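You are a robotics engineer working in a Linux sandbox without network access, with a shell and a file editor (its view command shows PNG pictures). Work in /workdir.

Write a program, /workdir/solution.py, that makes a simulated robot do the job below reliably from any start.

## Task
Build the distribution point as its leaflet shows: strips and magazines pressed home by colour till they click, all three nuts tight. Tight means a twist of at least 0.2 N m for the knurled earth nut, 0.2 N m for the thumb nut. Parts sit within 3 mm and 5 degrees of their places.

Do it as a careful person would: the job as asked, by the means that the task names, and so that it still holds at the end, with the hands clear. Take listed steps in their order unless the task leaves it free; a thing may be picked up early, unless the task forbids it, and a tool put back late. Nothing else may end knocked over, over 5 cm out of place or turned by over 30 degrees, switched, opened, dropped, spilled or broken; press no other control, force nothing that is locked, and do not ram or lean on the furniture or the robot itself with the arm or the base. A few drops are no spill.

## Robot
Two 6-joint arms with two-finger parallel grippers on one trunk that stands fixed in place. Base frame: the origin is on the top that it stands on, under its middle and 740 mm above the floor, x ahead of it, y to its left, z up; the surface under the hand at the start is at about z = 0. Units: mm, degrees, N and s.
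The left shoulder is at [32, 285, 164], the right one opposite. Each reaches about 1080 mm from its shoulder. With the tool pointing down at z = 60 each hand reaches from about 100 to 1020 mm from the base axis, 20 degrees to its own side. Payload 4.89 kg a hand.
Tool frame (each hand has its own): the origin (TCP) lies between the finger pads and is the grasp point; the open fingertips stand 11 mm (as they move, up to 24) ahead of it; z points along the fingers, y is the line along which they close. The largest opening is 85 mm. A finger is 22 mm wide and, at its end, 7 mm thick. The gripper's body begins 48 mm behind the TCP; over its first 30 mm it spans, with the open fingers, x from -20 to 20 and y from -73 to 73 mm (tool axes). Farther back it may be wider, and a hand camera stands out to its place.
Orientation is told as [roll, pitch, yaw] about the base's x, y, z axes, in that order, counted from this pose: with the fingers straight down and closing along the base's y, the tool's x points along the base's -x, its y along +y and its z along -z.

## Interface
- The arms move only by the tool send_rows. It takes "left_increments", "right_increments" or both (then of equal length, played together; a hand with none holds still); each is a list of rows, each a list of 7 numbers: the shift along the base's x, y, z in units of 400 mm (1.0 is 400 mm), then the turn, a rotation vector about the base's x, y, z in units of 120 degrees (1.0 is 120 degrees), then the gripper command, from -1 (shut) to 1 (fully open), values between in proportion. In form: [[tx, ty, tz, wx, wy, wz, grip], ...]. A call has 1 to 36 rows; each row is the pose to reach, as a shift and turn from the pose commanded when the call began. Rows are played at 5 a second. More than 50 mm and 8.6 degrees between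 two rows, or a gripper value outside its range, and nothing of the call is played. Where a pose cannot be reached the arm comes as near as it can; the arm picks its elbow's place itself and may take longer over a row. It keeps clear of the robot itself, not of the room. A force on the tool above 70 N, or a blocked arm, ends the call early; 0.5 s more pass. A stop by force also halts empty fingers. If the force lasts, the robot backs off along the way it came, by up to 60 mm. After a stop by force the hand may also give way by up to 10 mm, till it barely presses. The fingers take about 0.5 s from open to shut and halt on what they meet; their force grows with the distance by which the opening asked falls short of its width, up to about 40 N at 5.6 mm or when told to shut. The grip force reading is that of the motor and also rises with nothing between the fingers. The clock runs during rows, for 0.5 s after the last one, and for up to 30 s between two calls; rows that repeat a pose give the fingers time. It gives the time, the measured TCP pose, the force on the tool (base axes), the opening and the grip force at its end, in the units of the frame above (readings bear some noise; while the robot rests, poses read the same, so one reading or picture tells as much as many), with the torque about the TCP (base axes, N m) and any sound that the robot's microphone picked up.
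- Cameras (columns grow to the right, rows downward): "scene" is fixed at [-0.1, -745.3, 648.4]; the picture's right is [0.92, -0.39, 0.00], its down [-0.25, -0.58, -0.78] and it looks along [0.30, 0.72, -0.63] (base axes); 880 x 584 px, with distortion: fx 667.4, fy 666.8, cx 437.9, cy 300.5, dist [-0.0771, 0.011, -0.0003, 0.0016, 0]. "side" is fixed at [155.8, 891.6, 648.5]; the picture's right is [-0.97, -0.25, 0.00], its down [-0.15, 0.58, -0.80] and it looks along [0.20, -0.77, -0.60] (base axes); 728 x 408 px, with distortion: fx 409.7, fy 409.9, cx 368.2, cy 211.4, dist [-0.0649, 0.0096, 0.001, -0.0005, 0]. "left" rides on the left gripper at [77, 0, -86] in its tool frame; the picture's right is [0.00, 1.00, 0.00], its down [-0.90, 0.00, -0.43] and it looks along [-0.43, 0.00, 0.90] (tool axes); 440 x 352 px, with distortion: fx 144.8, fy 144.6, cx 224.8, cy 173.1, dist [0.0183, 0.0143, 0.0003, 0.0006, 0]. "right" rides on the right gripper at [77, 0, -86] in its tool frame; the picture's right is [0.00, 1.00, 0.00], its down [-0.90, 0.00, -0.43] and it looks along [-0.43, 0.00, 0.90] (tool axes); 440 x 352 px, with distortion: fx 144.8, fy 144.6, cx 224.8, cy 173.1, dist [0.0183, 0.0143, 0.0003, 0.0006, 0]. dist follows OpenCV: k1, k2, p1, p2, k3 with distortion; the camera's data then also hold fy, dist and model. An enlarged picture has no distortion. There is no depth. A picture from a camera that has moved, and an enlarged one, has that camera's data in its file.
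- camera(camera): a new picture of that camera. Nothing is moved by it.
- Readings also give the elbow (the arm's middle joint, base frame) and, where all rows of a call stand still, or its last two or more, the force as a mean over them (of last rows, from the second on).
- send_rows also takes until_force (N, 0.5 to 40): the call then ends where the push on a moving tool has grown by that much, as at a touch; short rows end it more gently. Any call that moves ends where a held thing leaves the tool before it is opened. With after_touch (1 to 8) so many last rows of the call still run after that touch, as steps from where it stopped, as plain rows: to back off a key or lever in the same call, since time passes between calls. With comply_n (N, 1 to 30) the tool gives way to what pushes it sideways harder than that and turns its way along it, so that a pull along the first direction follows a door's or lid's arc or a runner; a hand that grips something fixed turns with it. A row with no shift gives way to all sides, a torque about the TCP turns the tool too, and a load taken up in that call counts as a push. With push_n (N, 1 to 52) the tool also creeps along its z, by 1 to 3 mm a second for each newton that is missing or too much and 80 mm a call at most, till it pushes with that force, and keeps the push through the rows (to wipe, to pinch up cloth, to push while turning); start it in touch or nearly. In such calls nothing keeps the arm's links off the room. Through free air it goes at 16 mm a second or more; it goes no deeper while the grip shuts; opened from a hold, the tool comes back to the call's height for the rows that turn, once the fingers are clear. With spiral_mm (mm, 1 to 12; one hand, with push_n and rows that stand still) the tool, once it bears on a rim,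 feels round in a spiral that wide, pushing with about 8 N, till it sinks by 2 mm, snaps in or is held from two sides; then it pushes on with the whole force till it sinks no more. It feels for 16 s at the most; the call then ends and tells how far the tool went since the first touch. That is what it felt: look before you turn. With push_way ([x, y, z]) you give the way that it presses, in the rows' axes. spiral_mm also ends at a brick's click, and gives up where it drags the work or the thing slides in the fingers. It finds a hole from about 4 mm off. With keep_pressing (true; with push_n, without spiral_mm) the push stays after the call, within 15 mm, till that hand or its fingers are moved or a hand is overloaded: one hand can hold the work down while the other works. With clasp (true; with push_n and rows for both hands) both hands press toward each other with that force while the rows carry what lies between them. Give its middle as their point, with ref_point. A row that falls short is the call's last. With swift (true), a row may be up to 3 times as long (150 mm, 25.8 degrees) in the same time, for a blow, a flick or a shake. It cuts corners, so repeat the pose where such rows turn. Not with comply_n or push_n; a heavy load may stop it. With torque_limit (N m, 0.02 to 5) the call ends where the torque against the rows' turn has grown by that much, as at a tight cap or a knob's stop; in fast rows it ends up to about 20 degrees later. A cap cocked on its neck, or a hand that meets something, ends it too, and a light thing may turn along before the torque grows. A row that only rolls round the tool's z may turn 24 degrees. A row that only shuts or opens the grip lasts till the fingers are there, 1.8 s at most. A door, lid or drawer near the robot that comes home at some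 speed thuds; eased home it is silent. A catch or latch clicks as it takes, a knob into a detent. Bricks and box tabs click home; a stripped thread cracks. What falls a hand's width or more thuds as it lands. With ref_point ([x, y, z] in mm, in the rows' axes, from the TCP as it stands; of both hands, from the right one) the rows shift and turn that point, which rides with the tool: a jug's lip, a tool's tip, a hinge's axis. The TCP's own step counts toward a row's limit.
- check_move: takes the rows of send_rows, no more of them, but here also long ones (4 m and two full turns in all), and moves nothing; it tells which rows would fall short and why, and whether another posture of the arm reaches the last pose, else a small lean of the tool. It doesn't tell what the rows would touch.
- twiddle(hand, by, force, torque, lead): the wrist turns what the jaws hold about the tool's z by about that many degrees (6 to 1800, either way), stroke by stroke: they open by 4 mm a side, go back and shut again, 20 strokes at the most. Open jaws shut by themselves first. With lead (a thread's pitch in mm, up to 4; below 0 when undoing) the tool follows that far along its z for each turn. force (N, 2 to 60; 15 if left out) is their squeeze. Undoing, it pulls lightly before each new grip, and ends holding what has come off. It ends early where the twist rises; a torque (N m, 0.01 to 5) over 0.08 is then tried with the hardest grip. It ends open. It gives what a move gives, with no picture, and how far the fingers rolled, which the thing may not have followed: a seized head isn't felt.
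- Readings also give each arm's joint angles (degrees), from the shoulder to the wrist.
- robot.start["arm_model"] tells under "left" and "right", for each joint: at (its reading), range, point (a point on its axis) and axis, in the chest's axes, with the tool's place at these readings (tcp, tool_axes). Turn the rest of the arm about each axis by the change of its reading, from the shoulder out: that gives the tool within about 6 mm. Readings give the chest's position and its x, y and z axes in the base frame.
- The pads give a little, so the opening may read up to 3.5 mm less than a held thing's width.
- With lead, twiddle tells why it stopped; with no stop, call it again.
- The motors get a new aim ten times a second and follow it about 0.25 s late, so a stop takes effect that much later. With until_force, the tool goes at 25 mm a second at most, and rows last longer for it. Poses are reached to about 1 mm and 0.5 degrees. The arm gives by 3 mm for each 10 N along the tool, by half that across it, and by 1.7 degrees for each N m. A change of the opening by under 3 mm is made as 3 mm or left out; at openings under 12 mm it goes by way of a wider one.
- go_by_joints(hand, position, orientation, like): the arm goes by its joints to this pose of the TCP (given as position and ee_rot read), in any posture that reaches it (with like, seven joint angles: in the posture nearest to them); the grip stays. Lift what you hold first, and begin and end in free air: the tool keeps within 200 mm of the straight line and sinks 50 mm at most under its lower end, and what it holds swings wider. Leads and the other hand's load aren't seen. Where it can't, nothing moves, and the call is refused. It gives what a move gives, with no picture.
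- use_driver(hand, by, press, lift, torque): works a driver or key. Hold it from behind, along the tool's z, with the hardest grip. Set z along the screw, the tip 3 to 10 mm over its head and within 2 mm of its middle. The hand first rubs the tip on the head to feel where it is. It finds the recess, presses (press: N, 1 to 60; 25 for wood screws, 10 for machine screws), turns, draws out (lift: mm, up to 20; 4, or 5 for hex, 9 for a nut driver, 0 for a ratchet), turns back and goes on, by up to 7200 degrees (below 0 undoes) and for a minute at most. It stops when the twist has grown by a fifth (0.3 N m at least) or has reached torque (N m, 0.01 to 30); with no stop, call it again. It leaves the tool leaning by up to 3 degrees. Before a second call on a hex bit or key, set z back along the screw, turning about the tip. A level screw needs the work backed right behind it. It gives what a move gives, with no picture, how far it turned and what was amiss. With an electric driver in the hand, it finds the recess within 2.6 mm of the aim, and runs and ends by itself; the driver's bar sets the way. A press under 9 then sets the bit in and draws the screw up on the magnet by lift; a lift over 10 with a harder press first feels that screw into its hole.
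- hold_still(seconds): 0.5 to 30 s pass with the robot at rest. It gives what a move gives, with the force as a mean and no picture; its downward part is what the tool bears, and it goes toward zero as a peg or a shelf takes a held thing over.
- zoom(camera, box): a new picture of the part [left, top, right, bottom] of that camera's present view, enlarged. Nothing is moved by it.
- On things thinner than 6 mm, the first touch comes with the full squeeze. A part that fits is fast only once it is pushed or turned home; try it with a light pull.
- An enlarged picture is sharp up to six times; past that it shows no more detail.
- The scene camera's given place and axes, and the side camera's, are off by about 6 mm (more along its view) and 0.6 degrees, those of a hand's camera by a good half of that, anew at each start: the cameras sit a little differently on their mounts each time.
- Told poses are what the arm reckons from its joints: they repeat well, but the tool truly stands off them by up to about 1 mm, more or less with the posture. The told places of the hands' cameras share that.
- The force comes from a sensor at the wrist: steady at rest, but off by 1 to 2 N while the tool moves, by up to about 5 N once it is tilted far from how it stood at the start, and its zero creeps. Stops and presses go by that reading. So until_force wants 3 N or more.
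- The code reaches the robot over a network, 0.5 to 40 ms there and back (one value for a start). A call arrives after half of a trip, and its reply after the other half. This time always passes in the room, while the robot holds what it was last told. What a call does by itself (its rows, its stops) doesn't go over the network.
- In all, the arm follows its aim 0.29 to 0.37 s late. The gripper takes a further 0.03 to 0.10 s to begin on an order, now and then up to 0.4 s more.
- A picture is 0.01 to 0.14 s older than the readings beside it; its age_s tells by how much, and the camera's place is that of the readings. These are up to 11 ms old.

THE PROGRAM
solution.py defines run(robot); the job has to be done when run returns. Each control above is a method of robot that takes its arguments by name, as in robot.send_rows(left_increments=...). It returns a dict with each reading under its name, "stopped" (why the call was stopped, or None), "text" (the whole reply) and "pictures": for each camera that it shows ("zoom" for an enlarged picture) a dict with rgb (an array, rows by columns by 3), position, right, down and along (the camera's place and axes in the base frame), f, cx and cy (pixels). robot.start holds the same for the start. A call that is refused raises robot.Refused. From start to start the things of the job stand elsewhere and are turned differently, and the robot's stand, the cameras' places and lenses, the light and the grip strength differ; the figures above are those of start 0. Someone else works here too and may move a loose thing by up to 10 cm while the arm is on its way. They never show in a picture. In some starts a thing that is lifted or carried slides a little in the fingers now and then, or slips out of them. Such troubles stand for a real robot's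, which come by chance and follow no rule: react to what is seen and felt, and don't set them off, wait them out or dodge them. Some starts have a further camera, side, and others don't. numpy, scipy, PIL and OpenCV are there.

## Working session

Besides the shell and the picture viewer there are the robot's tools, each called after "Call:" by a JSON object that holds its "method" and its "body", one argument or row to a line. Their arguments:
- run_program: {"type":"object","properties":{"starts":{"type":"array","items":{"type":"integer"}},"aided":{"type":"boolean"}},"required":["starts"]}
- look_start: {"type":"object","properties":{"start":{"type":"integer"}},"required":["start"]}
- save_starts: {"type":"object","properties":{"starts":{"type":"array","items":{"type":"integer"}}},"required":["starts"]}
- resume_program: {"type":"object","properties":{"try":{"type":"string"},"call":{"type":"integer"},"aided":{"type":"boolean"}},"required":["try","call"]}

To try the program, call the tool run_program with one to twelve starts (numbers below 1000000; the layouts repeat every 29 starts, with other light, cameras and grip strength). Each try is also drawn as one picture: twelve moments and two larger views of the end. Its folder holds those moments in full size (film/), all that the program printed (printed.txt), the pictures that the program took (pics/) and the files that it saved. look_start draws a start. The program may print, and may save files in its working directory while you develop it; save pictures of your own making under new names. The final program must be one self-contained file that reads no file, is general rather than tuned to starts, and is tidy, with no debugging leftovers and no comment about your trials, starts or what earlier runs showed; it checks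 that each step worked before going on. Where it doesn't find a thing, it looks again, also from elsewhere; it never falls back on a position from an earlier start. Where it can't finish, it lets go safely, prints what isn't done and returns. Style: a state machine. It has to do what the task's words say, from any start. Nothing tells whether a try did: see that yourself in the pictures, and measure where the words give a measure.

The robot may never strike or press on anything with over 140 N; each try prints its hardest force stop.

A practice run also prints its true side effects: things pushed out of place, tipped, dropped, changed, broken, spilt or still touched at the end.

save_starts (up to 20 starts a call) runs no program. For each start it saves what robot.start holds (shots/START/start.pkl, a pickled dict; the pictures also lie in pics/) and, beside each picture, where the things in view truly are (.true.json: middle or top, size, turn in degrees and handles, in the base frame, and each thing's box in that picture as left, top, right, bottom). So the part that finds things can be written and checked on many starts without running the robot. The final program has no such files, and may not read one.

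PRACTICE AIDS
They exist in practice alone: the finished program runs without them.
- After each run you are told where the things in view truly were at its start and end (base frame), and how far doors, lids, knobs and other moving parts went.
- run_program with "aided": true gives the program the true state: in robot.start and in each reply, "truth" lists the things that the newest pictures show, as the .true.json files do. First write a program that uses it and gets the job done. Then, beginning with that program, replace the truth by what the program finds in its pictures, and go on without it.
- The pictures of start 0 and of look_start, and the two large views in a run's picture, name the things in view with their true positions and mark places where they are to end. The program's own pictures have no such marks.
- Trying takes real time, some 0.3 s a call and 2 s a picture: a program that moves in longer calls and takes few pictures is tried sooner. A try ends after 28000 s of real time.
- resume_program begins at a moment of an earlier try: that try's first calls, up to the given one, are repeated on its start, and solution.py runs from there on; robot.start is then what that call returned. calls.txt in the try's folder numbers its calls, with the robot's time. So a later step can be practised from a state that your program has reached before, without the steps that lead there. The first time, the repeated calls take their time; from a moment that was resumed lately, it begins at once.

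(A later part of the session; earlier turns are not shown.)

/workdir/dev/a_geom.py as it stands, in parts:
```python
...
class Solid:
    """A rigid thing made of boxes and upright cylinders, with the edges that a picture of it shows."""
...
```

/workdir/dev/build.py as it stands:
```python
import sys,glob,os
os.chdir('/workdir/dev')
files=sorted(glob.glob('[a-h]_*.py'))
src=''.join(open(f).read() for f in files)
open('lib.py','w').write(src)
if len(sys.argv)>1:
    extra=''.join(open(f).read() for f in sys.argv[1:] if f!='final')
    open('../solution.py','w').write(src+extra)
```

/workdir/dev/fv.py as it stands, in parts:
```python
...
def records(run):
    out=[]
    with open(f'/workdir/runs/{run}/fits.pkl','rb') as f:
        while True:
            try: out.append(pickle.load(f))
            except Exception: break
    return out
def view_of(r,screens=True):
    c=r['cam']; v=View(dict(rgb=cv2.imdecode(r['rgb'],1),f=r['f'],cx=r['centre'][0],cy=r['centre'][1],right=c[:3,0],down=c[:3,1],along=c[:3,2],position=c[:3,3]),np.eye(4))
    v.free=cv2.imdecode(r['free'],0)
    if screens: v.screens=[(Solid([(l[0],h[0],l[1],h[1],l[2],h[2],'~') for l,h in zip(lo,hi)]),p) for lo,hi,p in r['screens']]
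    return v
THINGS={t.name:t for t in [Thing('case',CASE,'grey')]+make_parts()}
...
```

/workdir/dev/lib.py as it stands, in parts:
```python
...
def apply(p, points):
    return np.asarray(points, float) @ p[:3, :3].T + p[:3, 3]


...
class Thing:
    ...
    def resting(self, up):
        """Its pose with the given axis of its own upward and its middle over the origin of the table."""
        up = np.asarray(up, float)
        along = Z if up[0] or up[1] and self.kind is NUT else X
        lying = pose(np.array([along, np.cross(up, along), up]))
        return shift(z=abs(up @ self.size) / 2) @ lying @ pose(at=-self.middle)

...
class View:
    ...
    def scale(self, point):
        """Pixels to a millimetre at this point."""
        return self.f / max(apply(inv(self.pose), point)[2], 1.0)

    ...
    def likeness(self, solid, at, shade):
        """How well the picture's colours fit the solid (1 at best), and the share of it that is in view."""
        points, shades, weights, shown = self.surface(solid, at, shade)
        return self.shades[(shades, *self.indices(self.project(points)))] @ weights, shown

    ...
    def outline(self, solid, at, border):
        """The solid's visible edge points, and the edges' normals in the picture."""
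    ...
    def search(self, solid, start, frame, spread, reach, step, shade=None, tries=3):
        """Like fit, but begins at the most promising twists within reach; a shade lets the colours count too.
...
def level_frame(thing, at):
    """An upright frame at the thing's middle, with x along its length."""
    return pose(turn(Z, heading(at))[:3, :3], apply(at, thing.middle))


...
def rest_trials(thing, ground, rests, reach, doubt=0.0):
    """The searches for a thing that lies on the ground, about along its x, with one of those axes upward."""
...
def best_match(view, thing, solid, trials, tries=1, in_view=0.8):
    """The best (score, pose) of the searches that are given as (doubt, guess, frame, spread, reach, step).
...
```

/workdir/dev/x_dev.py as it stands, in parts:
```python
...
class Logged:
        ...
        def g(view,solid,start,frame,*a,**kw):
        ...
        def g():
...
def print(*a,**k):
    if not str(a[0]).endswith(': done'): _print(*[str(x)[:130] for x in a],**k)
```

```bash
cd /workdir/dev; cat x_dev.py; grep -l "fits.pkl" *.py; cat q1.py
```

```text
# ---- development wrapper (not part of the final program)
import pickle, time, os, traceback, sys
class Logged:
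    def __init__(s,robot): s._r=robot; s.start=robot.start; s.Refused=robot.Refused; s._f=open('log.txt','w'); s._n=0; s.t=0
    def note(s,txt): s._f.write('## '+txt+'\n'); s._f.flush()
    def __getattr__(s,name):
        def call(**kw):
            t=time.time(); s._n+=1
            try: r=getattr(s._r,name)(**kw)
            except s.Refused as e: s.note(f'REFUSED {s._n} {name} {e}'); raise
            s.t=r.get('time_s',s.t)
            if name=='zoom': return r
            args={k:(f"{len(v)}r {np.round(np.array(v[-1])*([400]*3+[120]*3+[1]),1).tolist()}" if k.endswith('increments') else v) for k,v in kw.items()}
            side='left' if ('left_increments' in kw or kw.get('hand')=='left') else 'right'
            other='right' if side=='left' else 'left'
            lines=[l for l in r['text'].split('\n') if not l.startswith(('chest',other+'_',side+'_elbow',side+' joints allow'))]
            s._f.write(f"#{s._n} {side[0].upper()} {name} {args} -> "+'; '.join(lines).replace(side+'_','')[:900]+'\n'); s._f.flush()
            return r
        return call
def f1(v): return '['+' '.join('%.1f'%x for x in v)+']'
def overlay(view,solid,at,name,text,guess=None):
    im=np.ascontiguousarray(view.rgb[:,:,::-1])
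    if at is not None:
        P,_=view.outline(solid,at,0)
        for u in view.project(P): cv2.circle(im,(int(u[0]*16),int(u[1]*16)),10,(255,0,255),-1,cv2.LINE_AA,4)
    cv2.putText(im,text,(2,12),0,0.42,(0,255,255),1,cv2.LINE_AA)
    cv2.imwrite(f'ov/{name}.jpg',im,[1,88])
def develop(robot,patience=None,stop_after=None,drops=None,skip=(),force_drag=(),drag_only=(),along=None,limit=1e9):
    global PATIENCE,best_match
    if patience: PATIENCE=patience
    os.makedirs('ov',exist_ok=True); log=Logged(robot); job=Job(log); depth=[0]; k=[0]; tries={}
    def name_of(solid):
        for t in job.room.things:
            if solid is t.solid: return t.name
            if solid is t.sketch: return t.name+'~'
        return next((a.part.name+'*' for a in job.room.arms if a.part and a.looks is solid),'pads')
    dump=open('fits.pkl','wb')
    def record(view,solid,caller,kind,start,frame,args,at,q,t,shade):
        name=name_of(solid); tw=to_twist(inv(frame)@at@inv(start)@frame); k[0]+=1
        like,shown=view.likeness(solid,at,shade) if shade else (0,0)
        log.note(f'  see {log._n}_{k[0]} {caller} {name} q={q:.2f} like={like:.2f}/{shown:.1f} d={f1(tw)} at={f1(at[:3,3])} yaw={heading(at):.1f} up={f1(at[2,:3])} px={view.scale(at[:3,3]):.1f} cpu={time.process_time()-t:.1f}')
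        overlay(view,solid,at,f'{log._n:04d}_{k[0]}',f'{k[0]} #{log._n} {caller} {name} {q:.2f}')
        pickle.dump(dict(n=log._n,k=k[0],caller=caller,kind=kind,name=name,start=start,frame=frame,args=args,at=at,q=q,cam=view.pose,f=view.f,centre=view.centre,
            rgb=cv2.imencode('.png',view.rgb)[1],free=cv2.imencode('.png',view.free)[1],screens=[(s.all_low,s.all_high,p) for s,p in view.screens],tool=job.arm.at,side=job.arm.side,
            done=[p.name for p in job.room.parts if p.done and p.seated]),dump); dump.flush()
    def wrapv(kind):
        f=getattr(View,kind)
        def g(view,solid,start,frame,*a,**kw):
            depth[0]+=1; t=time.process_time()
            try: at,q=f(view,solid,start,frame,*a,**kw)
            finally: depth[0]-=1
            if depth[0]==0:
                caller=sys._getframe(1).f_code.co_name
                if caller=='measure': caller=sys._getframe(2).f_code.co_name
                if name_of(solid)[-1]=='*':
                    best=tries.setdefault(log._n,[]); best.append(q)
                    if len(best)>1 and q<max(best[:-1])+0.03: return at,q
                record(view,solid,caller,kind,start,frame,a,at,q,t,a[3] if kind=='search' and len(a)>3 else None)
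            return at,q
        setattr(View,kind,g)
    wrapv('search'); wrapv('fit'); bm=best_match
    def best_match(view,thing,solid,trials,*a):
        depth[0]+=1; t=time.process_time()
        try: q,at=bm(view,thing,solid,trials,*a)
        finally: depth[0]-=1
        caller=sys._getframe(1).f_code.co_name
        if caller!='identify' or q>0.55 or thing.last_place is not None and thing.pose is None: record(view,solid,caller,'match',trials[0][1],trials[0][2],(trials,*a),at,q,t,thing.halo)
        return q,at
    dice=np.random.default_rng(int(abs(robot.start['left_position'][0]*1000+robot.start['right_position'][1]*10))); dropped=set()
    for p in job.room.parts: p.done=p.name in skip
    def drop():
        arm,part,room=job.arm,job.part,job.room; dropped.add(part.name); mode=drops(part,dice)
        if not mode: return
        for _ in range(200):
            if mode=='path':
                share=dice.uniform(0.25,0.8)
                tool=on_table(*(share*job.case.pose[:2,3]+(1-share)*arm.at[:2,3]),heading(arm.at@arm.hold)+dice.uniform(-30,30))@shift(z=POST_TOP+15)@inv(arm.hold)
            elif mode=='case':
                spot=(job.case.pose@part.seat)[:2,3]*0.5+job.case.pose[:2,3]*0.5+dice.uniform(-55,55,2)*(0.5 if part.kind is COVER else 1)
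                tool=on_table(*spot,dice.uniform(0,360))@shift(z=POST_TOP+24)@inv(arm.hold)
            else:
                tool=shift(*dice.uniform(-120,120,2),dice.uniform(30,70))@pose(at=arm.at[:3,3])@turn(Z,dice.uniform(0,360))@turn((X,Y)[dice.integers(2) if not part.kind.snaps and part.kind is not BAR else 0],dice.uniform(50,85))@TOOL_DOWN
                if np.linalg.norm((tool-job.case.pose)[:2,3])<190 or tool[0,3]>470: continue
            if room.spare(arm,tool,60,part,arm.hold)>2 and max(room.park_rooms(arm,[tool],part,arm.hold))>2:
                room.make_way(arm,[tool]); room.travel(arm,tool); arm.set_fingers(70); arm.send([arm.at]*3); arm.set_fingers(0); raise Trouble('TEST DROP '+mode)
    began=[None,0]; dragged=set(); visit=job.visit
    job.visit=lambda *a:None if log.t-began[1]>limit else visit(*a)
    if along:
        grips=Thing.grips
        def some(t,up):
            if t.name not in along or up[2]<=0: return grips(t,up)
            return [(0,t.grip(np.array(up),yaw,s*along[t.name])) for yaw in (0,180) for s in (1,-1)]
        Thing.grips=some
    def wraps(name):
        f=getattr(job,name)
        def g():
            a=job.arm; hold=f' hold={f1(to_twist(a.hold@job.way.grip))}' if a.part and job.way and job.way.arm is a else f' HOLD={f1(to_twist(a.hold))}' if a.part else ''
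            log.note(f'STATE {name} {job.part.name} {a.side} t={log.t:.0f} call={log._n} way={job.way and (job.way.number,round(job.way.opening))}{hold}')
            if stop_after and name=='choose' and job.room.parts[stop_after-1].done: return job.finish
            if began[0] is not job.part: began[:]=job.part,log.t
            if log.t-began[1]>limit and name in('approach','find','drag'): return job.give_up
            if name=='approach' and job.part.name in (*force_drag,*drag_only) and job.part.name not in dragged: dragged.add(job.part.name); return job.drag
            if name=='approach' and job.part.name in drag_only and job.setbacks['all']: job.part.done=True; return job.choose
            try:
                if drops and name in('carry','hand_over') and job.part.name not in dropped: drop()
                r=f()
            except (Trouble,robot.Refused) as e: log.note(f'TROUBLE in {name}: {e}'); print(f'[t={log.t:.0f} call={log._n} {name}]',end=' '); raise
            if name in('press','tighten'): log.note(f'  height {job.height():.2f}')
            if name=='find': log.note('FOUND '+'; '.join(f'{t.name} {f1(apply(t.pose,t.middle))} {t.score:.2f}' for t in job.room.things if t.pose is not None and (t is job.part or log.t<100 or t is job.case))+' MISSING '+str([t.name for t in job.room.sought() if t.pose is None]))
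            if (drops or force_drag) and name=='give_up': job.part.done=True; job.arm.part=None; return job.choose
            return r
        setattr(job,name,g)
    for name in 'begin choose find approach drag shift_case grip hand_over put_down let_go carry line_up press tighten release check recover look_round give_up finish'.split(): wraps(name)
    sink=job.sink
    def sink2(force):
        r=sink(force); log.note(f'  sink {force} -> height {job.height():.2f} side {f1((job.arm.at-job.seat_pose())[:2,3])} {"SNAP" if "snap" in r else ""}'); return r
    job.sink=sink2
    try: job.run()
    except Exception: traceback.print_exc(file=sys.stdout)
    print('end t',log.t,'calls',log._n)
_print=print
def print(*a,**k):
    if not str(a[0]).endswith(': done'): _print(*[str(x)[:130] for x in a],**k)
fv.py
x_dev.py
from dv import *
NAMES={'distribution case':'case','cable grommet':'grommet','earth bar':'bar','case cover':'cover','terminal strip':'strip','arrester magazine':'magazine','knurled earth nut':'earth nut','thumb nut':'thumb nut'}
class Fake:
    def __init__(s,st): s.start=st; s.rows=0
def fake_room(s,rng):
    R=Room(Fake(pickle.load(open(f'/workdir/shots/{s}/start.pkl','rb'))))
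    for a in R.arms:
        a.refusal=lambda path:None
        def follow(path,opening=None,a=a):
            a.at=path[-1]; a.robot.rows+=len(path)+3.5
            if opening is not None: a.opening=opening
        a.follow=follow
    tr=truth(s); rng.shuffle(tr); bare=np.ones_like(R.bare); leaf=[t for t in tr if 'leaflet' in t['name']]
    if not any('distribution' in t['name'] for t in leaf): leaf.append({'centre':[630,[t for t in tr if t['name']=='distribution case'][0]['centre'][1]],'size':[420,193]})
    bare[R.cells[...,0]>min(t['centre'][0] for t in leaf)+120]=0
    for t in leaf: bare[(R.cells[...,0]>t['centre'][0]-100)&(abs(R.cells[...,1]-t['centre'][1])<t['size'][0]/2+5)]=0
    R.note_bare(bare)
    for t in tr:
        k=NAMES.get(t['name'])
        th=next((x for x in R.things if k and x.name.endswith(k) and x.pose is None),None)
        if th: th.pose=on_table(*t['centre'][:2],t['yaw'])@th.resting(Z if t['tilt']<45 else Y*rng.choice([1,-1]))
    return R
if __name__=='__main__':
  for s in map(int,sys.argv[2:]):
    t0=time.time(); R=fake_room(s,np.random.default_rng(int(sys.argv[1])+s)); busy=R.arms[0]; log=[]
    for a in R.arms: a.at=shift(z=450-a.at[2,3])@a.at
    try:
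        R.travel(R.arms[1],R.arms[1].tool_pose(PARKS[0]))
        for p in R.parts:
          if p.pose is None: log.append(p.name+' unseen'); continue
          if len(sys.argv[1])>1 and p.kind is not COVER: p.pose=on_table(*apply(p.pose,p.middle)[:2],heading(p.pose))@p.resting(p.kind.rests[-1 if sys.argv[1]=='10' else 1])
          if not R.is_roomy(p):
            t1=time.time(); d=R.best_shift(); log.append(f'TIGHT {p.name} {d and (d[0].side,d[2].round())} {time.time()-t1:.0f}s')
            if d: R.case.pose=pose(at=0.85*d[2])@R.case.pose
          for again in range(5):
            w=R.best_pick(p,p.pose,busy,collections.Counter())
            if not w: log.append(f'{p.name} NOPICK {p.pose[:2,3].round()}'); p.pose=None; break
            a=w.arm; g=w.grip; T=p.pose@g; busy=a
            R.make_way(a,[T,T@shift(z=-HOVER)]); R.travel(a,T@shift(z=-HOVER),w.opening)
            a.part,a.hold=p,p.squared(inv(g)); a.opening=p.width(a.hold); p.pose=None; a.at=shift(z=lift_of(p))@T
            lean=math.degrees(math.acos(min(1,-T[2,2]))); note=a.side[0]+(f'L{lean:.0f}' if lean>1 else '')+('n' if w.opening-a.opening<12 else '')
            while p.kind.snaps and not p.can_go_in(a.hold):
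                Mt=R.meetings(a)
                if not Mt: note+=' NOMEET'; break
                m,given,g=Mt[0]; b=R.other(a); R.make_way(a,[given]); R.travel(a,given); T=given@a.hold@g
                R.travel(b,T@shift(z=-HOVER),40); b.at=T; b.part,b.hold,b.opening=p,inv(g),p.width(inv(g)); a.part=a.hold=None; a.opening=48; a.at=given@shift(z=-HOVER)
                a=busy=b; note+=f'>{m:.0f}'
            S=R.seat_options(a,p,a.hold) if p.can_go_in(a.hold) else []
            if S:
                T=R.case.pose@p.seat@turn(Z,S[0][1])@inv(a.hold); H=R.hover_over(a,T,p,a.hold)[0]
                R.make_way(a,[T,H]); R.travel(a,H); p.seated=p.done=True; a.part=a.hold=None; log.append(note+f'/{S[0][0]:.0f}'); break
            T=R.best_spot(a,0)@inv(a.hold); H=shift(z=lift_of(p))@T; R.make_way(a,[T,H]); R.travel(a,H); p.pose=R.settled(p,T@a.hold); a.part=a.hold=None; log.append(note+'v')
    except Trouble as e:
        log.append(f'TROUBLE {p.name} {e}')
        import traceback; print([(f.name,f.lineno) for f in traceback.extract_tb(e.__traceback__)],[(a.stance(a.at).round(),a.at[:3,3].round()) for a in R.arms]); pickle.dump((s,[a.at for a in R.arms],R.case.pose,e.__traceback__.tb_frame.f_locals['T']),open('/tmp/t.pkl','wb'))
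    print(s,'cpu',round(time.time()-t0),'s',round(R.arms[0].robot.rows/5),' '.join(log),flush=True)
```

```bash
cd /workdir/dev; cat c_vision.py; grep -h "measure_lying.* nut" ../runs/02[89]*/log.txt | awk '{print $5,$6,$7,$8}' | grep -o "q=[0-9.]*" | sort | uniq -c | awk '{printf "%s:%s ",$2,$1}'
```

```text
# ------------------------------------------------------------------------------------------------ vision

SHADES = ("green", "orange", "blue", "brass", "black", "white", "grey", "wood")
CELL = 2.5                      # the pitch of maps of the table


def camera_pose(picture):
    axes = np.c_[picture["right"], picture["down"], picture["along"]]
    return pose(Rotation.from_matrix(axes).as_matrix(), picture["position"])


def sample(image, pixels, smooth=cv2.INTER_LINEAR):
    """The image's values at an (m, n, 2) array of pixels."""
    return cv2.remap(image, np.ascontiguousarray(pixels, np.float32), None, smooth, borderMode=cv2.BORDER_REPLICATE)


def twists_within(reach, step):
    """Twists on a grid that reaches so far to both sides in each of the six directions."""
    counts = np.round(np.divide(reach, step)).astype(int)
    return lattice(*[np.arange(-n, n + 1) for n in counts]).reshape(-1, 6) * np.asarray(step, float)


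def twisted(start, frame, twist):
    """The pose after a twist that is given in the frame's axes and about its origin."""
    return frame @ from_twist(twist) @ inv(frame) @ start


def shades_of(rgb):
    """How much each pixel looks like each of the SHADES, with the table's wood as the reference."""
    red, green, blue = np.log(cv2.GaussianBlur(rgb.astype(np.float32), (0, 0), 0.5) + 10).transpose(2, 0, 1)
    warm, cold, light = red - green, blue - green, (red + green + blue) / 3
    woody = (np.abs(warm - 0.15) < 0.12) & (np.abs(cold + 0.26) < 0.12)
    if woody.mean() > 0.08:
        warm, cold = warm - np.median(warm[woody]) + 0.17, cold - np.median(cold[woody]) - 0.24
        light = light - np.median(light[woody])
    else:
        light = light - np.median(light)
    chroma = np.hypot(warm, cold)
    neutral, dark = ramp(chroma, 0.2, 0.1), ramp(light, -0.5, -0.8)
    return np.array([ramp(np.minimum(-warm, -warm - 1.2 * cold), 0.08, 0.2),
                     ramp(warm, 0.27, 0.38) * ramp(cold, -0.1, -0.2),
                     ramp(cold, 0.12, 0.28),
                     ramp(-cold - 1.4 * warm, 0.07, 0.17) * ramp(warm, -0.08, -0.02),
                     dark * ramp(chroma, 0.45, 0.35),
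                     neutral * ramp(light, -0.3, 0.0),
                     neutral * (1 - dark),
                     ramp(np.hypot(warm - 0.17, cold + 0.24), 0.14, 0.07) * (1 - dark)])


class View:
    """An enlarged picture of a hand camera, and the ways to lay a model over it."""

    def __init__(self, picture, mount):
        self.rgb = picture["rgb"]
        self.size = np.array(self.rgb.shape[1::-1])
        self.f, self.centre = picture["f"], np.array([picture["cx"], picture["cy"]])
        self.pose = camera_pose(picture) @ mount
        self.eye = self.pose[:3, 3]
        self.tone = self.rgb.astype(np.float32)
        grain = np.median(np.abs(self.tone - cv2.GaussianBlur(self.tone, (0, 0), 1.2))[::3, ::3])
        self.tone *= 0.9 / max(grain, 0.9)
        self.shades = shades_of(self.rgb)
        self.free = np.ones(self.rgb.shape[:2], np.uint8)       # pixels that the robot does not fill
        self.screens = []                                       # (solid, pose) of what may stand in the way

    def blank_out(self, balls):
        angle = np.radians(np.arange(0, 360, 30))[:, None]
        for *middle, radius in balls:
            if apply(inv(self.pose), middle)[2] > radius + 20:
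                first = unit(np.cross(middle - self.eye, self.pose[:3, 0]))
                second = unit(np.cross(middle - self.eye, first))
                rim = self.project(middle + (radius + 3) * (first * np.cos(angle) + second * np.sin(angle)))
                cv2.fillConvexPoly(self.free, rim.round().astype(np.int32), 0)

    def project(self, points):
        local = apply(inv(self.pose), points)
        return local[..., :2] / np.maximum(local[..., 2:], 1.0) * self.f + self.centre

    def project_twisted(self, points, frame, twists):
        """Pixels of the points for each of the twists."""
        seen = inv(self.pose) @ frame
        turns = seen[:3, :3] @ Rotation.from_rotvec(twists[:, 3:], degrees=True).as_matrix()
        local = apply(inv(frame), points).astype(np.float32) @ turns.transpose(0, 2, 1).astype(np.float32)
        local += apply(seen, twists[:, :3])[:, None].astype(np.float32)
        return local[..., :2] / local[..., 2:] * np.float32(self.f) + self.centre.astype(np.float32)

    def rays(self, pixels):
        """The lines of sight through the pixels, each as a long vector from the eye."""
        return 2000 * np.c_[(pixels - self.centre) / self.f, np.ones(len(pixels))] @ self.pose[:3, :3].T

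    def scale(self, point):
        """Pixels to a millimetre at this point."""
        return self.f / max(apply(inv(self.pose), point)[2], 1.0)

    def indices(self, pixels):
        """The rows and columns of the nearest pixels."""
        nearest = np.clip(pixels + 0.5, 0, self.size - 1).astype(int)
        return nearest[..., 1], nearest[..., 0]

    def covers(self, pixels, border=0.0):
        inside = ((pixels >= border) & (pixels <= self.size - 1 - border)).all(-1)
        return inside & (self.free[self.indices(pixels)] > 0)

    def shows(self, points, border=0.0):
        """Which points lie in the picture with nothing known in front of them."""
        shown = self.covers(self.project(points), border)
        for solid, at in self.screens:
            shown &= solid.first_hit(apply(inv(at), points), apply(inv(at), self.eye), 1.0)[0] < 0
        return shown

    # colours

    def plan(self, shade, cells):
        """The shade at each of a map's cells, and which of them the picture covers."""
        pixels = self.project(cells)
        return sample(self.shades[SHADES.index(shade)], pixels), self.covers(pixels)

    def notice(self, shade, patch, count):
        """The likeliest places (score, x, y, yaw) of a patch of this shade with another shade round it."""
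        length, width, height, border = patch
        cells = lattice(np.arange(-100, 760, CELL), self.eye[1] + np.arange(-450, 450, CELL), [height])[:, :, 0]
        amount, covered = self.plan(shade, cells)
        amount = (amount * covered).astype(np.float32)
        reach = np.arange(-math.ceil(math.hypot(length, width) / 2 / CELL) - 4, 1) * CELL
        offsets = lattice(*[np.r_[reach, -reach[-2::-1]]] * 2)
        yaws, scores = np.arange(0, 180, 180 if length == width else 7.5), []
        for yaw in yaws:
            beyond = (np.abs(offsets @ turn(Z, yaw)[:2, :2]) - (length / 2, width / 2)).max(2)
            inside, around = ramp(beyond, 1.25, -1.25) * (beyond >= -border), 1.0 * ((beyond > 3) & (beyond < 9))
            scores.append(cv2.filter2D(amount, -1, inside / inside.sum() - around / around.sum()))
        best, places = np.max(scores, 0), []
        while len(places) < count and best.max() > 0.18:
            row, column = np.unravel_index(best.argmax(), best.shape)
            yaw = yaws[np.argmax([score[row, column] for score in scores])]
            places.append((best[row, column], *cells[row, column, :2], yaw))
            along = (cells[..., :2] - cells[row, column, :2]) @ turn(Z, yaw)[:2, :2]
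            best[(np.abs(along) < (0.7 * length, 0.8 * width)).all(2)] = 0
        return places

    def surface(self, solid, at, shade, count=2500):
        """Points of the solid's visible surface and of a halo round it, their shades and weights, and the share shown."""
        corners = self.project(apply(at, solid.corners))
        halo = 4 * self.scale(apply(at, solid.bounds.mean(0)))
        low, high = corners.min(0) - halo, corners.max(0) + halo
        step = math.sqrt(np.prod(high - low) / count)
        pixels = lattice(np.arange(low[0], high[0], step), np.arange(low[1], high[1], step)).reshape(-1, 2)
        rays = self.rays(pixels)
        eye, ends = apply(inv(at), self.eye), apply(inv(at), self.eye + rays)
        near, depth = solid.first_hit(eye, ends, 3.5)
        rays, ends, depth = rays[near >= 0], ends[near >= 0], depth[near >= 0]
        piece, inner = solid.first_hit(eye, ends)
        points = self.eye + rays * np.where(piece >= 0, inner, depth)[:, None]
        shades = np.array([SHADES.index(name.strip("~")) for name in solid.colours + [shade]])[piece]
        shown = self.shows(points)
        inside = shown & (piece >= 0)
        weights = 1 / np.sqrt(np.bincount(shades[inside], minlength=len(SHADES)) + count / 125)[shades]
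        weights *= np.where(piece >= 0, 1.0, -0.7) / max(weights[inside].sum(), math.sqrt(count) / 50)
        return points[shown], shades[shown], weights[shown], inside.sum() / max((piece >= 0).sum(), 1)

    def likeness(self, solid, at, shade):
        """How well the picture's colours fit the solid (1 at best), and the share of it that is in view."""
        points, shades, weights, shown = self.surface(solid, at, shade)
        return self.shades[(shades, *self.indices(self.project(points)))] @ weights, shown

    # edges

    def outline(self, solid, at, border):
        """The solid's visible edge points, and the edges' normals in the picture."""
        eye = apply(inv(at), self.eye)
        points, tangents, outward = solid.edges_from(eye)
        free = solid.first_hit(points + 0.1 * (outward + unit(eye - points)), eye)[0] < 0
        points, ahead = apply(at, points[free]), apply(at, (points + 0.1 * tangents)[free])
        shown = self.shows(points, border)
        return points[shown], unit(self.project(ahead[shown]) - self.project(points[shown]))[:, ::-1] * (1, -1)

    def nearest_edges(self, pixels, normals, reach):
        """How far along each normal the picture has an edge, and how strong that is."""
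        steps = np.arange(-reach - 1, reach + 1.01, 0.5)
        lines = pixels[:, None] + steps[:, None] * normals[:, None]
        along = (normals[:, ::-1] * (1, -1))[:, None]
        profile = sum(sample(self.tone, lines + k * along, cv2.INTER_CUBIC) for k in range(-2, 3)) / 5
        slope = np.linalg.norm(profile[:, 3:] - profile[:, :-3], axis=2) / 1.5
        steps = (steps[3:] + steps[:-3]) / 2
        peaks = (slope[:, 1:-1] > slope[:, :-2]) & (slope[:, 1:-1] >= slope[:, 2:])
        merit = peaks * np.sqrt(slope[:, 1:-1]) * np.exp(-0.5 * (steps[1:-1] / (0.6 * reach)) ** 2)
        best, rows = merit.argmax(1) + 1, np.arange(len(pixels))
        before, top, after = slope[rows, best - 1], slope[rows, best], slope[rows, best + 1]
        offsets = steps[best] + 0.25 * (before - after) / np.minimum(before - 2 * top + after, -1e-6)
        return np.where(peaks.any(1), offsets, reach), np.where(peaks.any(1), top, 0.0)

    def fit(self, solid, start, frame, spread, reach=1.5, twist=(0,) * 6):
        """Fits a pose to the edges within reach (mm); spread is its uncertainty in the frame's six directions.

        Gives the pose, and the share of the solid's edges that the picture bears out.
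        """
        twist, spread, share = np.array(twist, float), np.array(spread, float), 0.0
        scale = self.scale(apply(start, solid.bounds.mean(0)))
        fine = max(1.5, 0.5 * scale)
        for window in [*np.geomspace(max(reach * scale, fine), fine, 4), fine]:
            points, normals = self.outline(solid, twisted(start, frame, twist), window + 3)
            if len(points) < 12:
                return start, 0.0
            offsets, strength = self.nearest_edges(self.project(points), normals, window)
            nudged = self.project_twisted(points, frame, np.vstack([np.zeros(6), 0.1 * np.eye(6)]))
            slopes = ((nudged[1:] - nudged[0]) * normals).sum(2).T / 0.1
            trust = np.clip((strength - 1.5) / 6, 0, 1) * 60 / len(points) / (fine / 5) ** 2
            step = np.zeros(6)
            for width in np.geomspace(window, max(window / 3, fine / 2), 4):
                weights = trust / (1 + ((offsets - slopes @ step) / width) ** 2) ** 2
                step = np.linalg.solve(slopes.T @ (slopes * weights[:, None]) + np.diag(spread ** -2.0),
                                       slopes.T @ (weights * offsets) - twist / spread ** 2)
            twist += step
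            share = np.mean((np.abs(offsets - slopes @ step) < 0.45 * fine) & (strength > 2.5))
        return twisted(start, frame, twist), share

    def edge_field(self):
        """The direction of the edge at each pixel, as a vector at the doubled angle."""
        soft = cv2.GaussianBlur(self.tone, (0, 0), 0.9)
        across, down = (cv2.Sobel(soft, cv2.CV_32F, *order) / 8 for order in ((1, 0), (0, 1)))
        tensor = np.dstack([(across ** 2 - down ** 2).sum(2), (2 * across * down).sum(2)])
        return tensor / (np.linalg.norm(tensor, axis=2, keepdims=True) + 16)

    def trace(self, solid, at):
        """A copy of the solid that has the edges which this picture shows on it."""
        grid = lattice(*[np.arange(4.0, n - 4, 3) for n in self.size]).reshape(-1, 2)
        eye = apply(inv(at), self.eye)
        grid = grid[solid.first_hit(eye, apply(inv(at), self.eye + self.rays(grid)), 1.0)[0] >= 0]
        field = self.edge_field[self.indices(grid)]
        angle = np.arctan2(field[:, 1], field[:, 0]) / 2
        normals = np.c_[np.cos(angle), np.sin(angle)]
        offsets, strength = self.nearest_edges(grid, normals, 1.5)
        pixels = grid + offsets[:, None] * normals
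        rays, beside = (self.rays(p) for p in (pixels, pixels + normals[:, ::-1] * (1, -1)))
        depth = solid.first_hit(eye, apply(inv(at), self.eye + rays), 0.4)[1]
        clear = np.isfinite(depth) & (strength > 4) & (np.linalg.norm(field, axis=1) > 0.35)
        points = self.eye + rays[clear] * depth[clear, None]
        shown = self.shows(points)
        return solid.with_edges(apply(inv(at), points[shown]), unit(beside - rays)[clear][shown] @ at[:3, :3])

    def search(self, solid, start, frame, spread, reach, step, shade=None, tries=3):
        """Like fit, but begins at the most promising twists within reach; a shade lets the colours count too.

        Gives the pose and how well it fits (1 at best).
        """
        twists, coarse = twists_within(reach, step), max(step[:2])
        blur = max(0.8, 0.4 * coarse * self.scale(apply(start, solid.bounds.mean(0))))
        field = cv2.GaussianBlur(self.edge_field, (0, 0), blur)
        scores = np.full(len(twists), -1.0)
        for turned in np.unique(twists[:, 3:], axis=0):
            members, middle = (twists[:, 3:] == turned).all(1), np.r_[0, 0, 0, turned]
            at, shifts = twisted(start, frame, middle), twists[members] - middle
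            points, normals = self.outline(solid, at, 2)
            if len(points) < 12:
                continue
            keep = slice(None, None, 1 + len(points) // 250)
            wanted = np.c_[normals[keep, 0] ** 2 - normals[keep, 1] ** 2, 2 * normals[keep, 0] * normals[keep, 1]]
            scores[members] = (sample(field, self.project_twisted(points[keep], frame, shifts)) * wanted).sum(2).mean(1)
            if shade:
                points, shades, weights, _ = self.surface(solid, at, shade, 500)
                scores[members] += self.shades[(shades, *self.indices(self.project_twisted(points, frame, shifts)))] @ weights
        results = []
        for _ in range(min(tries, len(twists))):
            best = twists[scores.argmax()]
            at, share = self.fit(solid, start, frame, spread, coarse, best)
            results.append((at, (share + self.likeness(solid, at, shade)[0]) / 2 if shade else share))
            scores[(np.abs(twists - best) < 1.5 * np.array(step)).all(1)] = -2
        return max(results, key=lambda result: result[1])
q=:2 q=0.13:1 q=0.17:1 q=0.33:1 q=0.43:1 q=0.54:1 q=0.57:2 q=0.60:1 q=0.61:3 q=0.62:2 q=0.65:1 q=0.68:3 q=0.70:6 q=0.71:8 q=0.72:5 q=0.73:5 q=0.74:6 q=0.75:4 q=0.76:13 q=0.77:8 q=0.78:6 q=0.79:14 q=0.80:16 q=0.81:9 q=0.82:6 q=0.83:3 q=0.84:4 
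```

```bash
cd /workdir/dev; python3 build.py; cat fv.py; cat > r1.py <<'E'
from fv import *
E
```

```text
# load fits.pkl records as Views
import pickle,sys,numpy as np,cv2
sys.path.insert(0,'/workdir/dev')
from lib import *
def records(run):
    out=[]
    with open(f'/workdir/runs/{run}/fits.pkl','rb') as f:
        while True:
            try: out.append(pickle.load(f))
            except Exception: break
    return out
def view_of(r,screens=True):
    c=r['cam']; v=View(dict(rgb=cv2.imdecode(r['rgb'],1),f=r['f'],cx=r['centre'][0],cy=r['centre'][1],right=c[:3,0],down=c[:3,1],along=c[:3,2],position=c[:3,3]),np.eye(4))
    v.free=cv2.imdecode(r['free'],0)
    if screens: v.screens=[(Solid([(l[0],h[0],l[1],h[1],l[2],h[2],'~') for l,h in zip(lo,hi)]),p) for lo,hi,p in r['screens']]
    return v
THINGS={t.name:t for t in [Thing('case',CASE,'grey')]+make_parts()}
def f1(v): return '['+' '.join('%5.1f'%x for x in v)+']'
def draw(view,solid,at,text='',z=1):
    im=np.ascontiguousarray(view.rgb[:,:,::-1]); im=cv2.resize(im,None,fx=z,fy=z,interpolation=cv2.INTER_CUBIC)
    if at is not None:
        P,_=view.outline(solid,at,0)
        for u in (view.project(P)+0.5)*z-0.5: cv2.circle(im,(int(u[0]*16),int(u[1]*16)),8,(255,0,255),-1,cv2.LINE_AA,4)
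    cv2.putText(im,text,(2,12),0,0.42,(0,255,255),1,cv2.LINE_AA); return im
def mont(ims,c,out='/workdir/pics/m.png'):
    h=max(i.shape[0] for i in ims); w=max(i.shape[1] for i in ims)
    M=np.zeros(((len(ims)+c-1)//c*h,c*w,3),np.uint8)
    for i,im in enumerate(ims): M[i//c*h:i//c*h+im.shape[0],i%c*w:i%c*w+im.shape[1]]=im
    cv2.imwrite(out,M)
```

```bash
cd /workdir/dev; cat > r1.py <<'E'
from fv import *
import glob,os,multiprocessing as mp
def one(run):
    out=[]; seen=set()
    for r in records(run):
        if r['caller']!='measure_lying' or 'nut' not in r['name'] or r['n'] in seen: continue
        seen.add(r['n']); t=THINGS[r['name']]; at=r['at']
        if abs(at[2,2])<0.95 or apply(at,t.middle)[2]>14 or r['q']<0.5: continue
        v=view_of(r); g=level_frame(t,at); g[2,3]=0; res=[]
        for up in ((0,0,1),(0,0,-1)):
            tr=rest_trials(t,g,[up],6); q,p=best_match(v,t,t.solid,[(0,*x[1:]) for x in tr],3,0.3)
            like=v.likeness(t.solid,p,t.halo)[0]; n=len(v.outline(t.solid,p,0)[0]); res.append((q,2*q-like,like,n))
        (a,b)=res
        out.append(f"{run} {r['n']} {r['name'][:12]:12} up={at[2,2]:.0f} px={v.scale(at[:3,3]):.1f} U q={a[0]:.2f} sh={a[1]:.2f} lk={a[2]:.2f} n={a[3]} | F q={b[0]:.2f} sh={b[1]:.2f} lk={b[2]:.2f} n={b[3]} | dq={b[0]-a[0]:.2f} dm={b[0]-a[0]+0.12*math.log((1+b[3])/(1+a[3])):.2f}")
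    return out
runs=[os.path.basename(os.path.dirname(f)) for f in sorted(glob.glob('/workdir/runs/02*/fits.pkl'))]
with mp.Pool(4) as P: L=sum(P.map(one,runs),[])
L.sort(key=lambda s:-float(s.split('dm=')[1])); print(len(L)); print('\n'.join(L[:32]+L[-3:])); print('\n'.join(l for l in L[32:] if 'up=-1' in l))
E
time OMP_NUM_THREADS=1 python3 r1.py
```

```text
186
022_start25 282 earth nut    up=-1 px=4.4 U q=0.53 sh=0.37 lk=0.70 n=119 | F q=0.81 sh=0.67 lk=0.95 n=169 | dq=0.28 dm=0.32
021_start6 385 earth nut    up=-1 px=6.6 U q=0.59 sh=0.42 lk=0.76 n=194 | F q=0.90 sh=0.88 lk=0.91 n=202 | dq=0.31 dm=0.31
021_start14 311 earth nut    up=-1 px=4.8 U q=0.59 sh=0.40 lk=0.78 n=159 | F q=0.84 sh=0.78 lk=0.91 n=220 | dq=0.25 dm=0.29
022_start25 243 earth nut    up=-1 px=4.3 U q=0.53 sh=0.39 lk=0.67 n=119 | F q=0.76 sh=0.61 lk=0.91 n=167 | dq=0.23 dm=0.27
021_start6 382 earth nut    up=-1 px=4.4 U q=0.61 sh=0.38 lk=0.85 n=188 | F q=0.87 sh=0.78 lk=0.96 n=204 | dq=0.25 dm=0.26
021_start14 314 earth nut    up=-1 px=7.5 U q=0.66 sh=0.51 lk=0.81 n=123 | F q=0.86 sh=0.81 lk=0.92 n=181 | dq=0.21 dm=0.25
022_start25 288 earth nut    up=-1 px=4.3 U q=0.59 sh=0.42 lk=0.75 n=119 | F q=0.77 sh=0.60 lk=0.93 n=165 | dq=0.18 dm=0.22
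022_start25 291 earth nut    up=-1 px=4.4 U q=0.59 sh=0.43 lk=0.76 n=119 | F q=0.76 sh=0.58 lk=0.94 n=169 | dq=0.17 dm=0.21
022_start25 261 earth nut    up=-1 px=4.4 U q=0.58 sh=0.43 lk=0.74 n=119 | F q=0.74 sh=0.60 lk=0.89 n=169 | dq=0.16 dm=0.20
022_start25 382 earth nut    up=-1 px=4.4 U q=0.55 sh=0.50 lk=0.59 n=119 | F q=0.71 sh=0.54 lk=0.87 n=169 | dq=0.16 dm=0.20
022_start25 390 earth nut    up=-1 px=4.0 U q=0.61 sh=0.40 lk=0.83 n=119 | F q=0.77 sh=0.67 lk=0.87 n=169 | dq=0.15 dm=0.20
022_start25 255 earth nut    up=-1 px=4.4 U q=0.68 sh=0.62 lk=0.74 n=119 | F q=0.81 sh=0.67 lk=0.94 n=169 | dq=0.13 dm=0.17
022_start25 270 earth nut    up=-1 px=4.3 U q=0.65 sh=0.56 lk=0.74 n=119 | F q=0.78 sh=0.64 lk=0.91 n=169 | dq=0.12 dm=0.17
022_start25 372 earth nut    up=-1 px=4.4 U q=0.67 sh=0.53 lk=0.80 n=119 | F q=0.77 sh=0.67 lk=0.87 n=169 | dq=0.11 dm=0.15
022_start25 394 earth nut    up=-1 px=4.4 U q=0.65 sh=0.47 lk=0.83 n=119 | F q=0.75 sh=0.60 lk=0.90 n=169 | dq=0.10 dm=0.14
022_start25 363 earth nut    up=-1 px=4.4 U q=0.69 sh=0.52 lk=0.86 n=119 | F q=0.78 sh=0.60 lk=0.96 n=169 | dq=0.09 dm=0.13
022_start25 252 earth nut    up=-1 px=4.4 U q=0.71 sh=0.52 lk=0.90 n=119 | F q=0.78 sh=0.61 lk=0.94 n=169 | dq=0.06 dm=0.11
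029_start36 608 second thumb up=1 px=6.1 U q=0.66 sh=0.62 lk=0.69 n=160 | F q=0.72 sh=0.72 lk=0.71 n=220 | dq=0.06 dm=0.10
022_start25 264 earth nut    up=-1 px=4.4 U q=0.72 sh=0.58 lk=0.87 n=117 | F q=0.77 sh=0.64 lk=0.90 n=169 | dq=0.04 dm=0.09
022_start25 279 earth nut    up=-1 px=4.2 U q=0.68 sh=0.63 lk=0.73 n=119 | F q=0.73 sh=0.53 lk=0.94 n=169 | dq=0.05 dm=0.09
022_start25 369 earth nut    up=-1 px=4.4 U q=0.73 sh=0.62 lk=0.84 n=117 | F q=0.78 sh=0.69 lk=0.87 n=169 | dq=0.05 dm=0.09
022_start25 378 earth nut    up=-1 px=4.5 U q=0.72 sh=0.59 lk=0.86 n=119 | F q=0.77 sh=0.64 lk=0.90 n=169 | dq=0.05 dm=0.09
022_start25 246 earth nut    up=-1 px=4.4 U q=0.74 sh=0.62 lk=0.87 n=119 | F q=0.77 sh=0.63 lk=0.91 n=168 | dq=0.03 dm=0.07
022_start25 273 earth nut    up=-1 px=4.4 U q=0.77 sh=0.66 lk=0.87 n=119 | F q=0.80 sh=0.70 lk=0.90 n=169 | dq=0.03 dm=0.07
022_start25 333 earth nut    up=-1 px=4.4 U q=0.72 sh=0.57 lk=0.87 n=117 | F q=0.75 sh=0.58 lk=0.91 n=169 | dq=0.02 dm=0.07
022_start25 386 earth nut    up=-1 px=4.4 U q=0.72 sh=0.59 lk=0.85 n=119 | F q=0.74 sh=0.59 lk=0.89 n=169 | dq=0.02 dm=0.06
020_start3 126 earth nut    up=1 px=4.5 U q=0.78 sh=0.62 lk=0.94 n=160 | F q=0.76 sh=0.61 lk=0.92 n=220 | dq=-0.01 dm=0.03
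029_start36 604 second thumb up=1 px=4.2 U q=0.75 sh=0.63 lk=0.87 n=160 | F q=0.74 sh=0.60 lk=0.88 n=220 | dq=-0.01 dm=0.03
020_start0 115 earth nut    up=1 px=3.9 U q=0.74 sh=0.55 lk=0.94 n=160 | F q=0.71 sh=0.48 lk=0.94 n=219 | dq=-0.04 dm=0.00
025_start48 111 earth nut    up=1 px=4.2 U q=0.78 sh=0.64 lk=0.92 n=160 | F q=0.74 sh=0.55 lk=0.93 n=220 | dq=-0.04 dm=-0.00
021_start14 270 earth nut    up=1 px=3.9 U q=0.68 sh=0.46 lk=0.90 n=160 | F q=0.63 sh=0.31 lk=0.94 n=220 | dq=-0.05 dm=-0.01
022_start23 120 earth nut    up=1 px=4.1 U q=0.79 sh=0.65 lk=0.92 n=159 | F q=0.73 sh=0.55 lk=0.92 n=220 | dq=-0.05 dm=-0.01
025_start45 209 earth nut    up=1 px=6.5 U q=0.83 sh=0.72 lk=0.94 n=160 | F q=0.55 sh=0.28 lk=0.82 n=220 | dq=-0.28 dm=-0.24
020_start3 563 second thumb up=1 px=4.2 U q=0.82 sh=0.73 lk=0.90 n=160 | F q=0.53 sh=0.23 lk=0.83 n=220 | dq=-0.29 dm=-0.25
029_start40 584 first thumb  up=1 px=4.4 U q=0.78 sh=0.64 lk=0.92 n=160 | F q=0.49 sh=0.31 lk=0.66 n=220 | dq=-0.29 dm=-0.25
029_start40 626 second thumb up=-1 px=4.8 U q=0.67 sh=0.55 lk=0.80 n=160 | F q=0.56 sh=0.34 lk=0.79 n=220 | dq=-0.11 dm=-0.07
real	0m24.738s
user	0m44.042s
sys	0m1.414s
```

```bash
cd /workdir/dev; grep -n "class Solid" -A32 a_geom.py | head -70; cat > r2.py <<'E'
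from fv import *
import glob,os,multiprocessing as mp
HUB=Solid(cylinders=[(0,0,8,0,5.3,'~')],rings=[(0,0,0,8),(0,0,-0.3,3.3)],spacing=1.0)
def one(run):
    out=[]; seen=set()
    for r in records(run):
        if r['caller']!='measure_lying' or 'nut' not in r['name'] or r['n'] in seen: continue
        seen.add(r['n']); t=THINGS[r['name']]; at=r['at']
        if abs(at[2,2])<0.95 or apply(at,t.middle)[2]>14 or r['q']<0.5: continue
        v=view_of(r); g=level_frame(t,at); g[2,3]=0
        p,sh=v.search(HUB,g@t.resting((0,0,-1)),g,(5,5,0.3,0.1,0.1,0.1),(4.5,4.5,0,0,0,0),(1.5,)*6)
        out.append(f"{run} {r['n']} {r['name'][:12]:12} up={at[2,2]:.0f} px={v.scale(at[:3,3]):.1f} n={len(v.outline(HUB,p,0)[0])} dm={sh:.2f}")
    return out
runs=[os.path.basename(os.path.dirname(f)) for f in sorted(glob.glob('/workdir/runs/02*/fits.pkl'))]
with mp.Pool(4) as P: L=sum(P.map(one,runs),[])
L.sort(key=lambda s:-float(s.split('dm=')[1])); print(len(L)); print('\n'.join(L[:40]+L[-3:])); print('\n'.join(l for l in L[40:] if 'up=-1' in l or 'start36 60' in l))
E
time OMP_NUM_THREADS=1 python3 r2.py
```

```text
102:class Solid:
103-    """A rigid thing made of boxes and upright cylinders, with the edges that a picture of it shows."""
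104-
105-    def __init__(self, boxes=(), cylinders=(), rings=(), lines=(), spacing=2.0):
106-        # boxes: (x0, x1, y0, y1, z0, z1, colour); cylinders: (x, y, radius, z0, z1, colour)
107-        # rings: (x, y, z, radius) and lines: (start, end) are further edges; a colour ending in "~" shows none
108-        self.pieces = list(boxes), list(cylinders), list(rings)
109-        spans = np.array([b[:6] for b in boxes], float).reshape(-1, 3, 2)
110-        self.low, self.high = spans.min(2), spans.max(2)
111-        self.cylinders = np.array([c[:5] for c in cylinders], float).reshape(-1, 5)
112-        self.colours = [b[6] for b in boxes] + [c[5] for c in cylinders]
113-        self.spacing = spacing
114-        c = self.cylinders
115-        self.all_low = np.vstack([self.low, np.c_[c[:, :2] - c[:, 2:3], c[:, 3]]])
116-        self.all_high = np.vstack([self.high, np.c_[c[:, :2] + c[:, 2:3], c[:, 4]]])
117-        self.bounds = np.array([self.all_low.min(0), self.all_high.max(0)])
118-        self.corners = np.array(list(itertools.product(*self.bounds.T)))
119-        edges = [*self._box_edges(), *self._round_edges(rings), *self._line_edges(lines)]
120-        edges = np.vstack(edges) if edges else np.zeros((0, 9))
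121-        self.points, self.tangents, self.outward = edges[:, :3], edges[:, 3:6], edges[:, 6:]
122-
123-    def piece_at(self, points):
124-        """The index of the last piece that holds each point, or -1."""
125-        p = points[:, None]
126-        c = self.cylinders
127-        in_box = ((p > self.low) & (p < self.high)).all(2)
128-        in_cylinder = (np.hypot(p[..., 0] - c[:, 0], p[..., 1] - c[:, 1]) < c[:, 2]) \
129-            & (p[..., 2] > c[:, 3]) & (p[..., 2] < c[:, 4])
130-        inside = np.hstack([in_box, in_cylinder])
131-        return np.where(inside.any(1), inside.shape[1] - 1 - inside[:, ::-1].argmax(1), -1)
132-
133-    def _true_edges(self, points, tangents, first, second):
134-        """Keeps the points where the surface bends or changes its colour."""
186
021_start14 311 earth nut    up=-1 px=4.8 n=43 dm=1.00
021_start14 314 earth nut    up=-1 px=7.5 n=37 dm=1.00
021_start6 385 earth nut    up=-1 px=6.6 n=44 dm=1.00
029_start36 608 second thumb up=1 px=6.1 n=43 dm=1.00
021_start6 382 earth nut    up=-1 px=4.4 n=44 dm=0.98
029_start36 604 second thumb up=1 px=4.2 n=43 dm=0.98
022_start25 243 earth nut    up=-1 px=4.3 n=43 dm=0.91
022_start25 279 earth nut    up=-1 px=4.2 n=44 dm=0.89
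022_start25 382 earth nut    up=-1 px=4.4 n=44 dm=0.89
022_start25 246 earth nut    up=-1 px=4.4 n=43 dm=0.88
022_start25 363 earth nut    up=-1 px=4.4 n=43 dm=0.88
022_start25 378 earth nut    up=-1 px=4.5 n=43 dm=0.88
022_start25 255 earth nut    up=-1 px=4.4 n=43 dm=0.86
022_start25 261 earth nut    up=-1 px=4.4 n=43 dm=0.86
022_start25 264 earth nut    up=-1 px=4.4 n=43 dm=0.86
022_start25 270 earth nut    up=-1 px=4.3 n=44 dm=0.86
022_start25 282 earth nut    up=-1 px=4.4 n=43 dm=0.86
022_start25 288 earth nut    up=-1 px=4.3 n=43 dm=0.86
022_start25 372 earth nut    up=-1 px=4.4 n=43 dm=0.86
022_start25 390 earth nut    up=-1 px=4.0 n=43 dm=0.86
022_start25 394 earth nut    up=-1 px=4.4 n=43 dm=0.86
022_start23 120 earth nut    up=1 px=4.1 n=43 dm=0.84
022_start25 252 earth nut    up=-1 px=4.4 n=43 dm=0.84
022_start25 273 earth nut    up=-1 px=4.4 n=43 dm=0.84
022_start25 333 earth nut    up=-1 px=4.4 n=44 dm=0.84
022_start25 369 earth nut    up=-1 px=4.4 n=43 dm=0.84
022_start25 386 earth nut    up=-1 px=4.4 n=44 dm=0.84
022_start25 291 earth nut    up=-1 px=4.4 n=43 dm=0.81
020_start3 129 earth nut    up=1 px=6.7 n=43 dm=0.79
025_start48 115 earth nut    up=1 px=6.2 n=43 dm=0.77
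022_start23 114 earth nut    up=1 px=4.0 n=43 dm=0.74
025_start48 111 earth nut    up=1 px=4.2 n=43 dm=0.74
029_start41 177 earth nut    up=1 px=6.4 n=43 dm=0.72
020_start2 112 earth nut    up=1 px=6.3 n=44 dm=0.70
028_start78 125 earth nut    up=1 px=3.9 n=43 dm=0.70
021_start12 308 earth nut    up=1 px=3.9 n=44 dm=0.68
020_start3 126 earth nut    up=1 px=4.5 n=43 dm=0.67
023_start16 255 earth nut    up=1 px=6.5 n=43 dm=0.67
028_start30 119 earth nut    up=1 px=5.6 n=44 dm=0.66
029_start38 152 earth nut    up=1 px=5.6 n=44 dm=0.66
029_start39 433 first thumb  up=1 px=4.4 n=44 dm=0.36
023_start56 470 first thumb  up=1 px=4.2 n=44 dm=0.30
029_start36 567 first thumb  up=1 px=3.9 n=43 dm=0.23
029_start40 626 second thumb up=-1 px=4.8 n=43 dm=0.47
real	0m12.450s
user	0m22.296s
sys	0m0.598s
```

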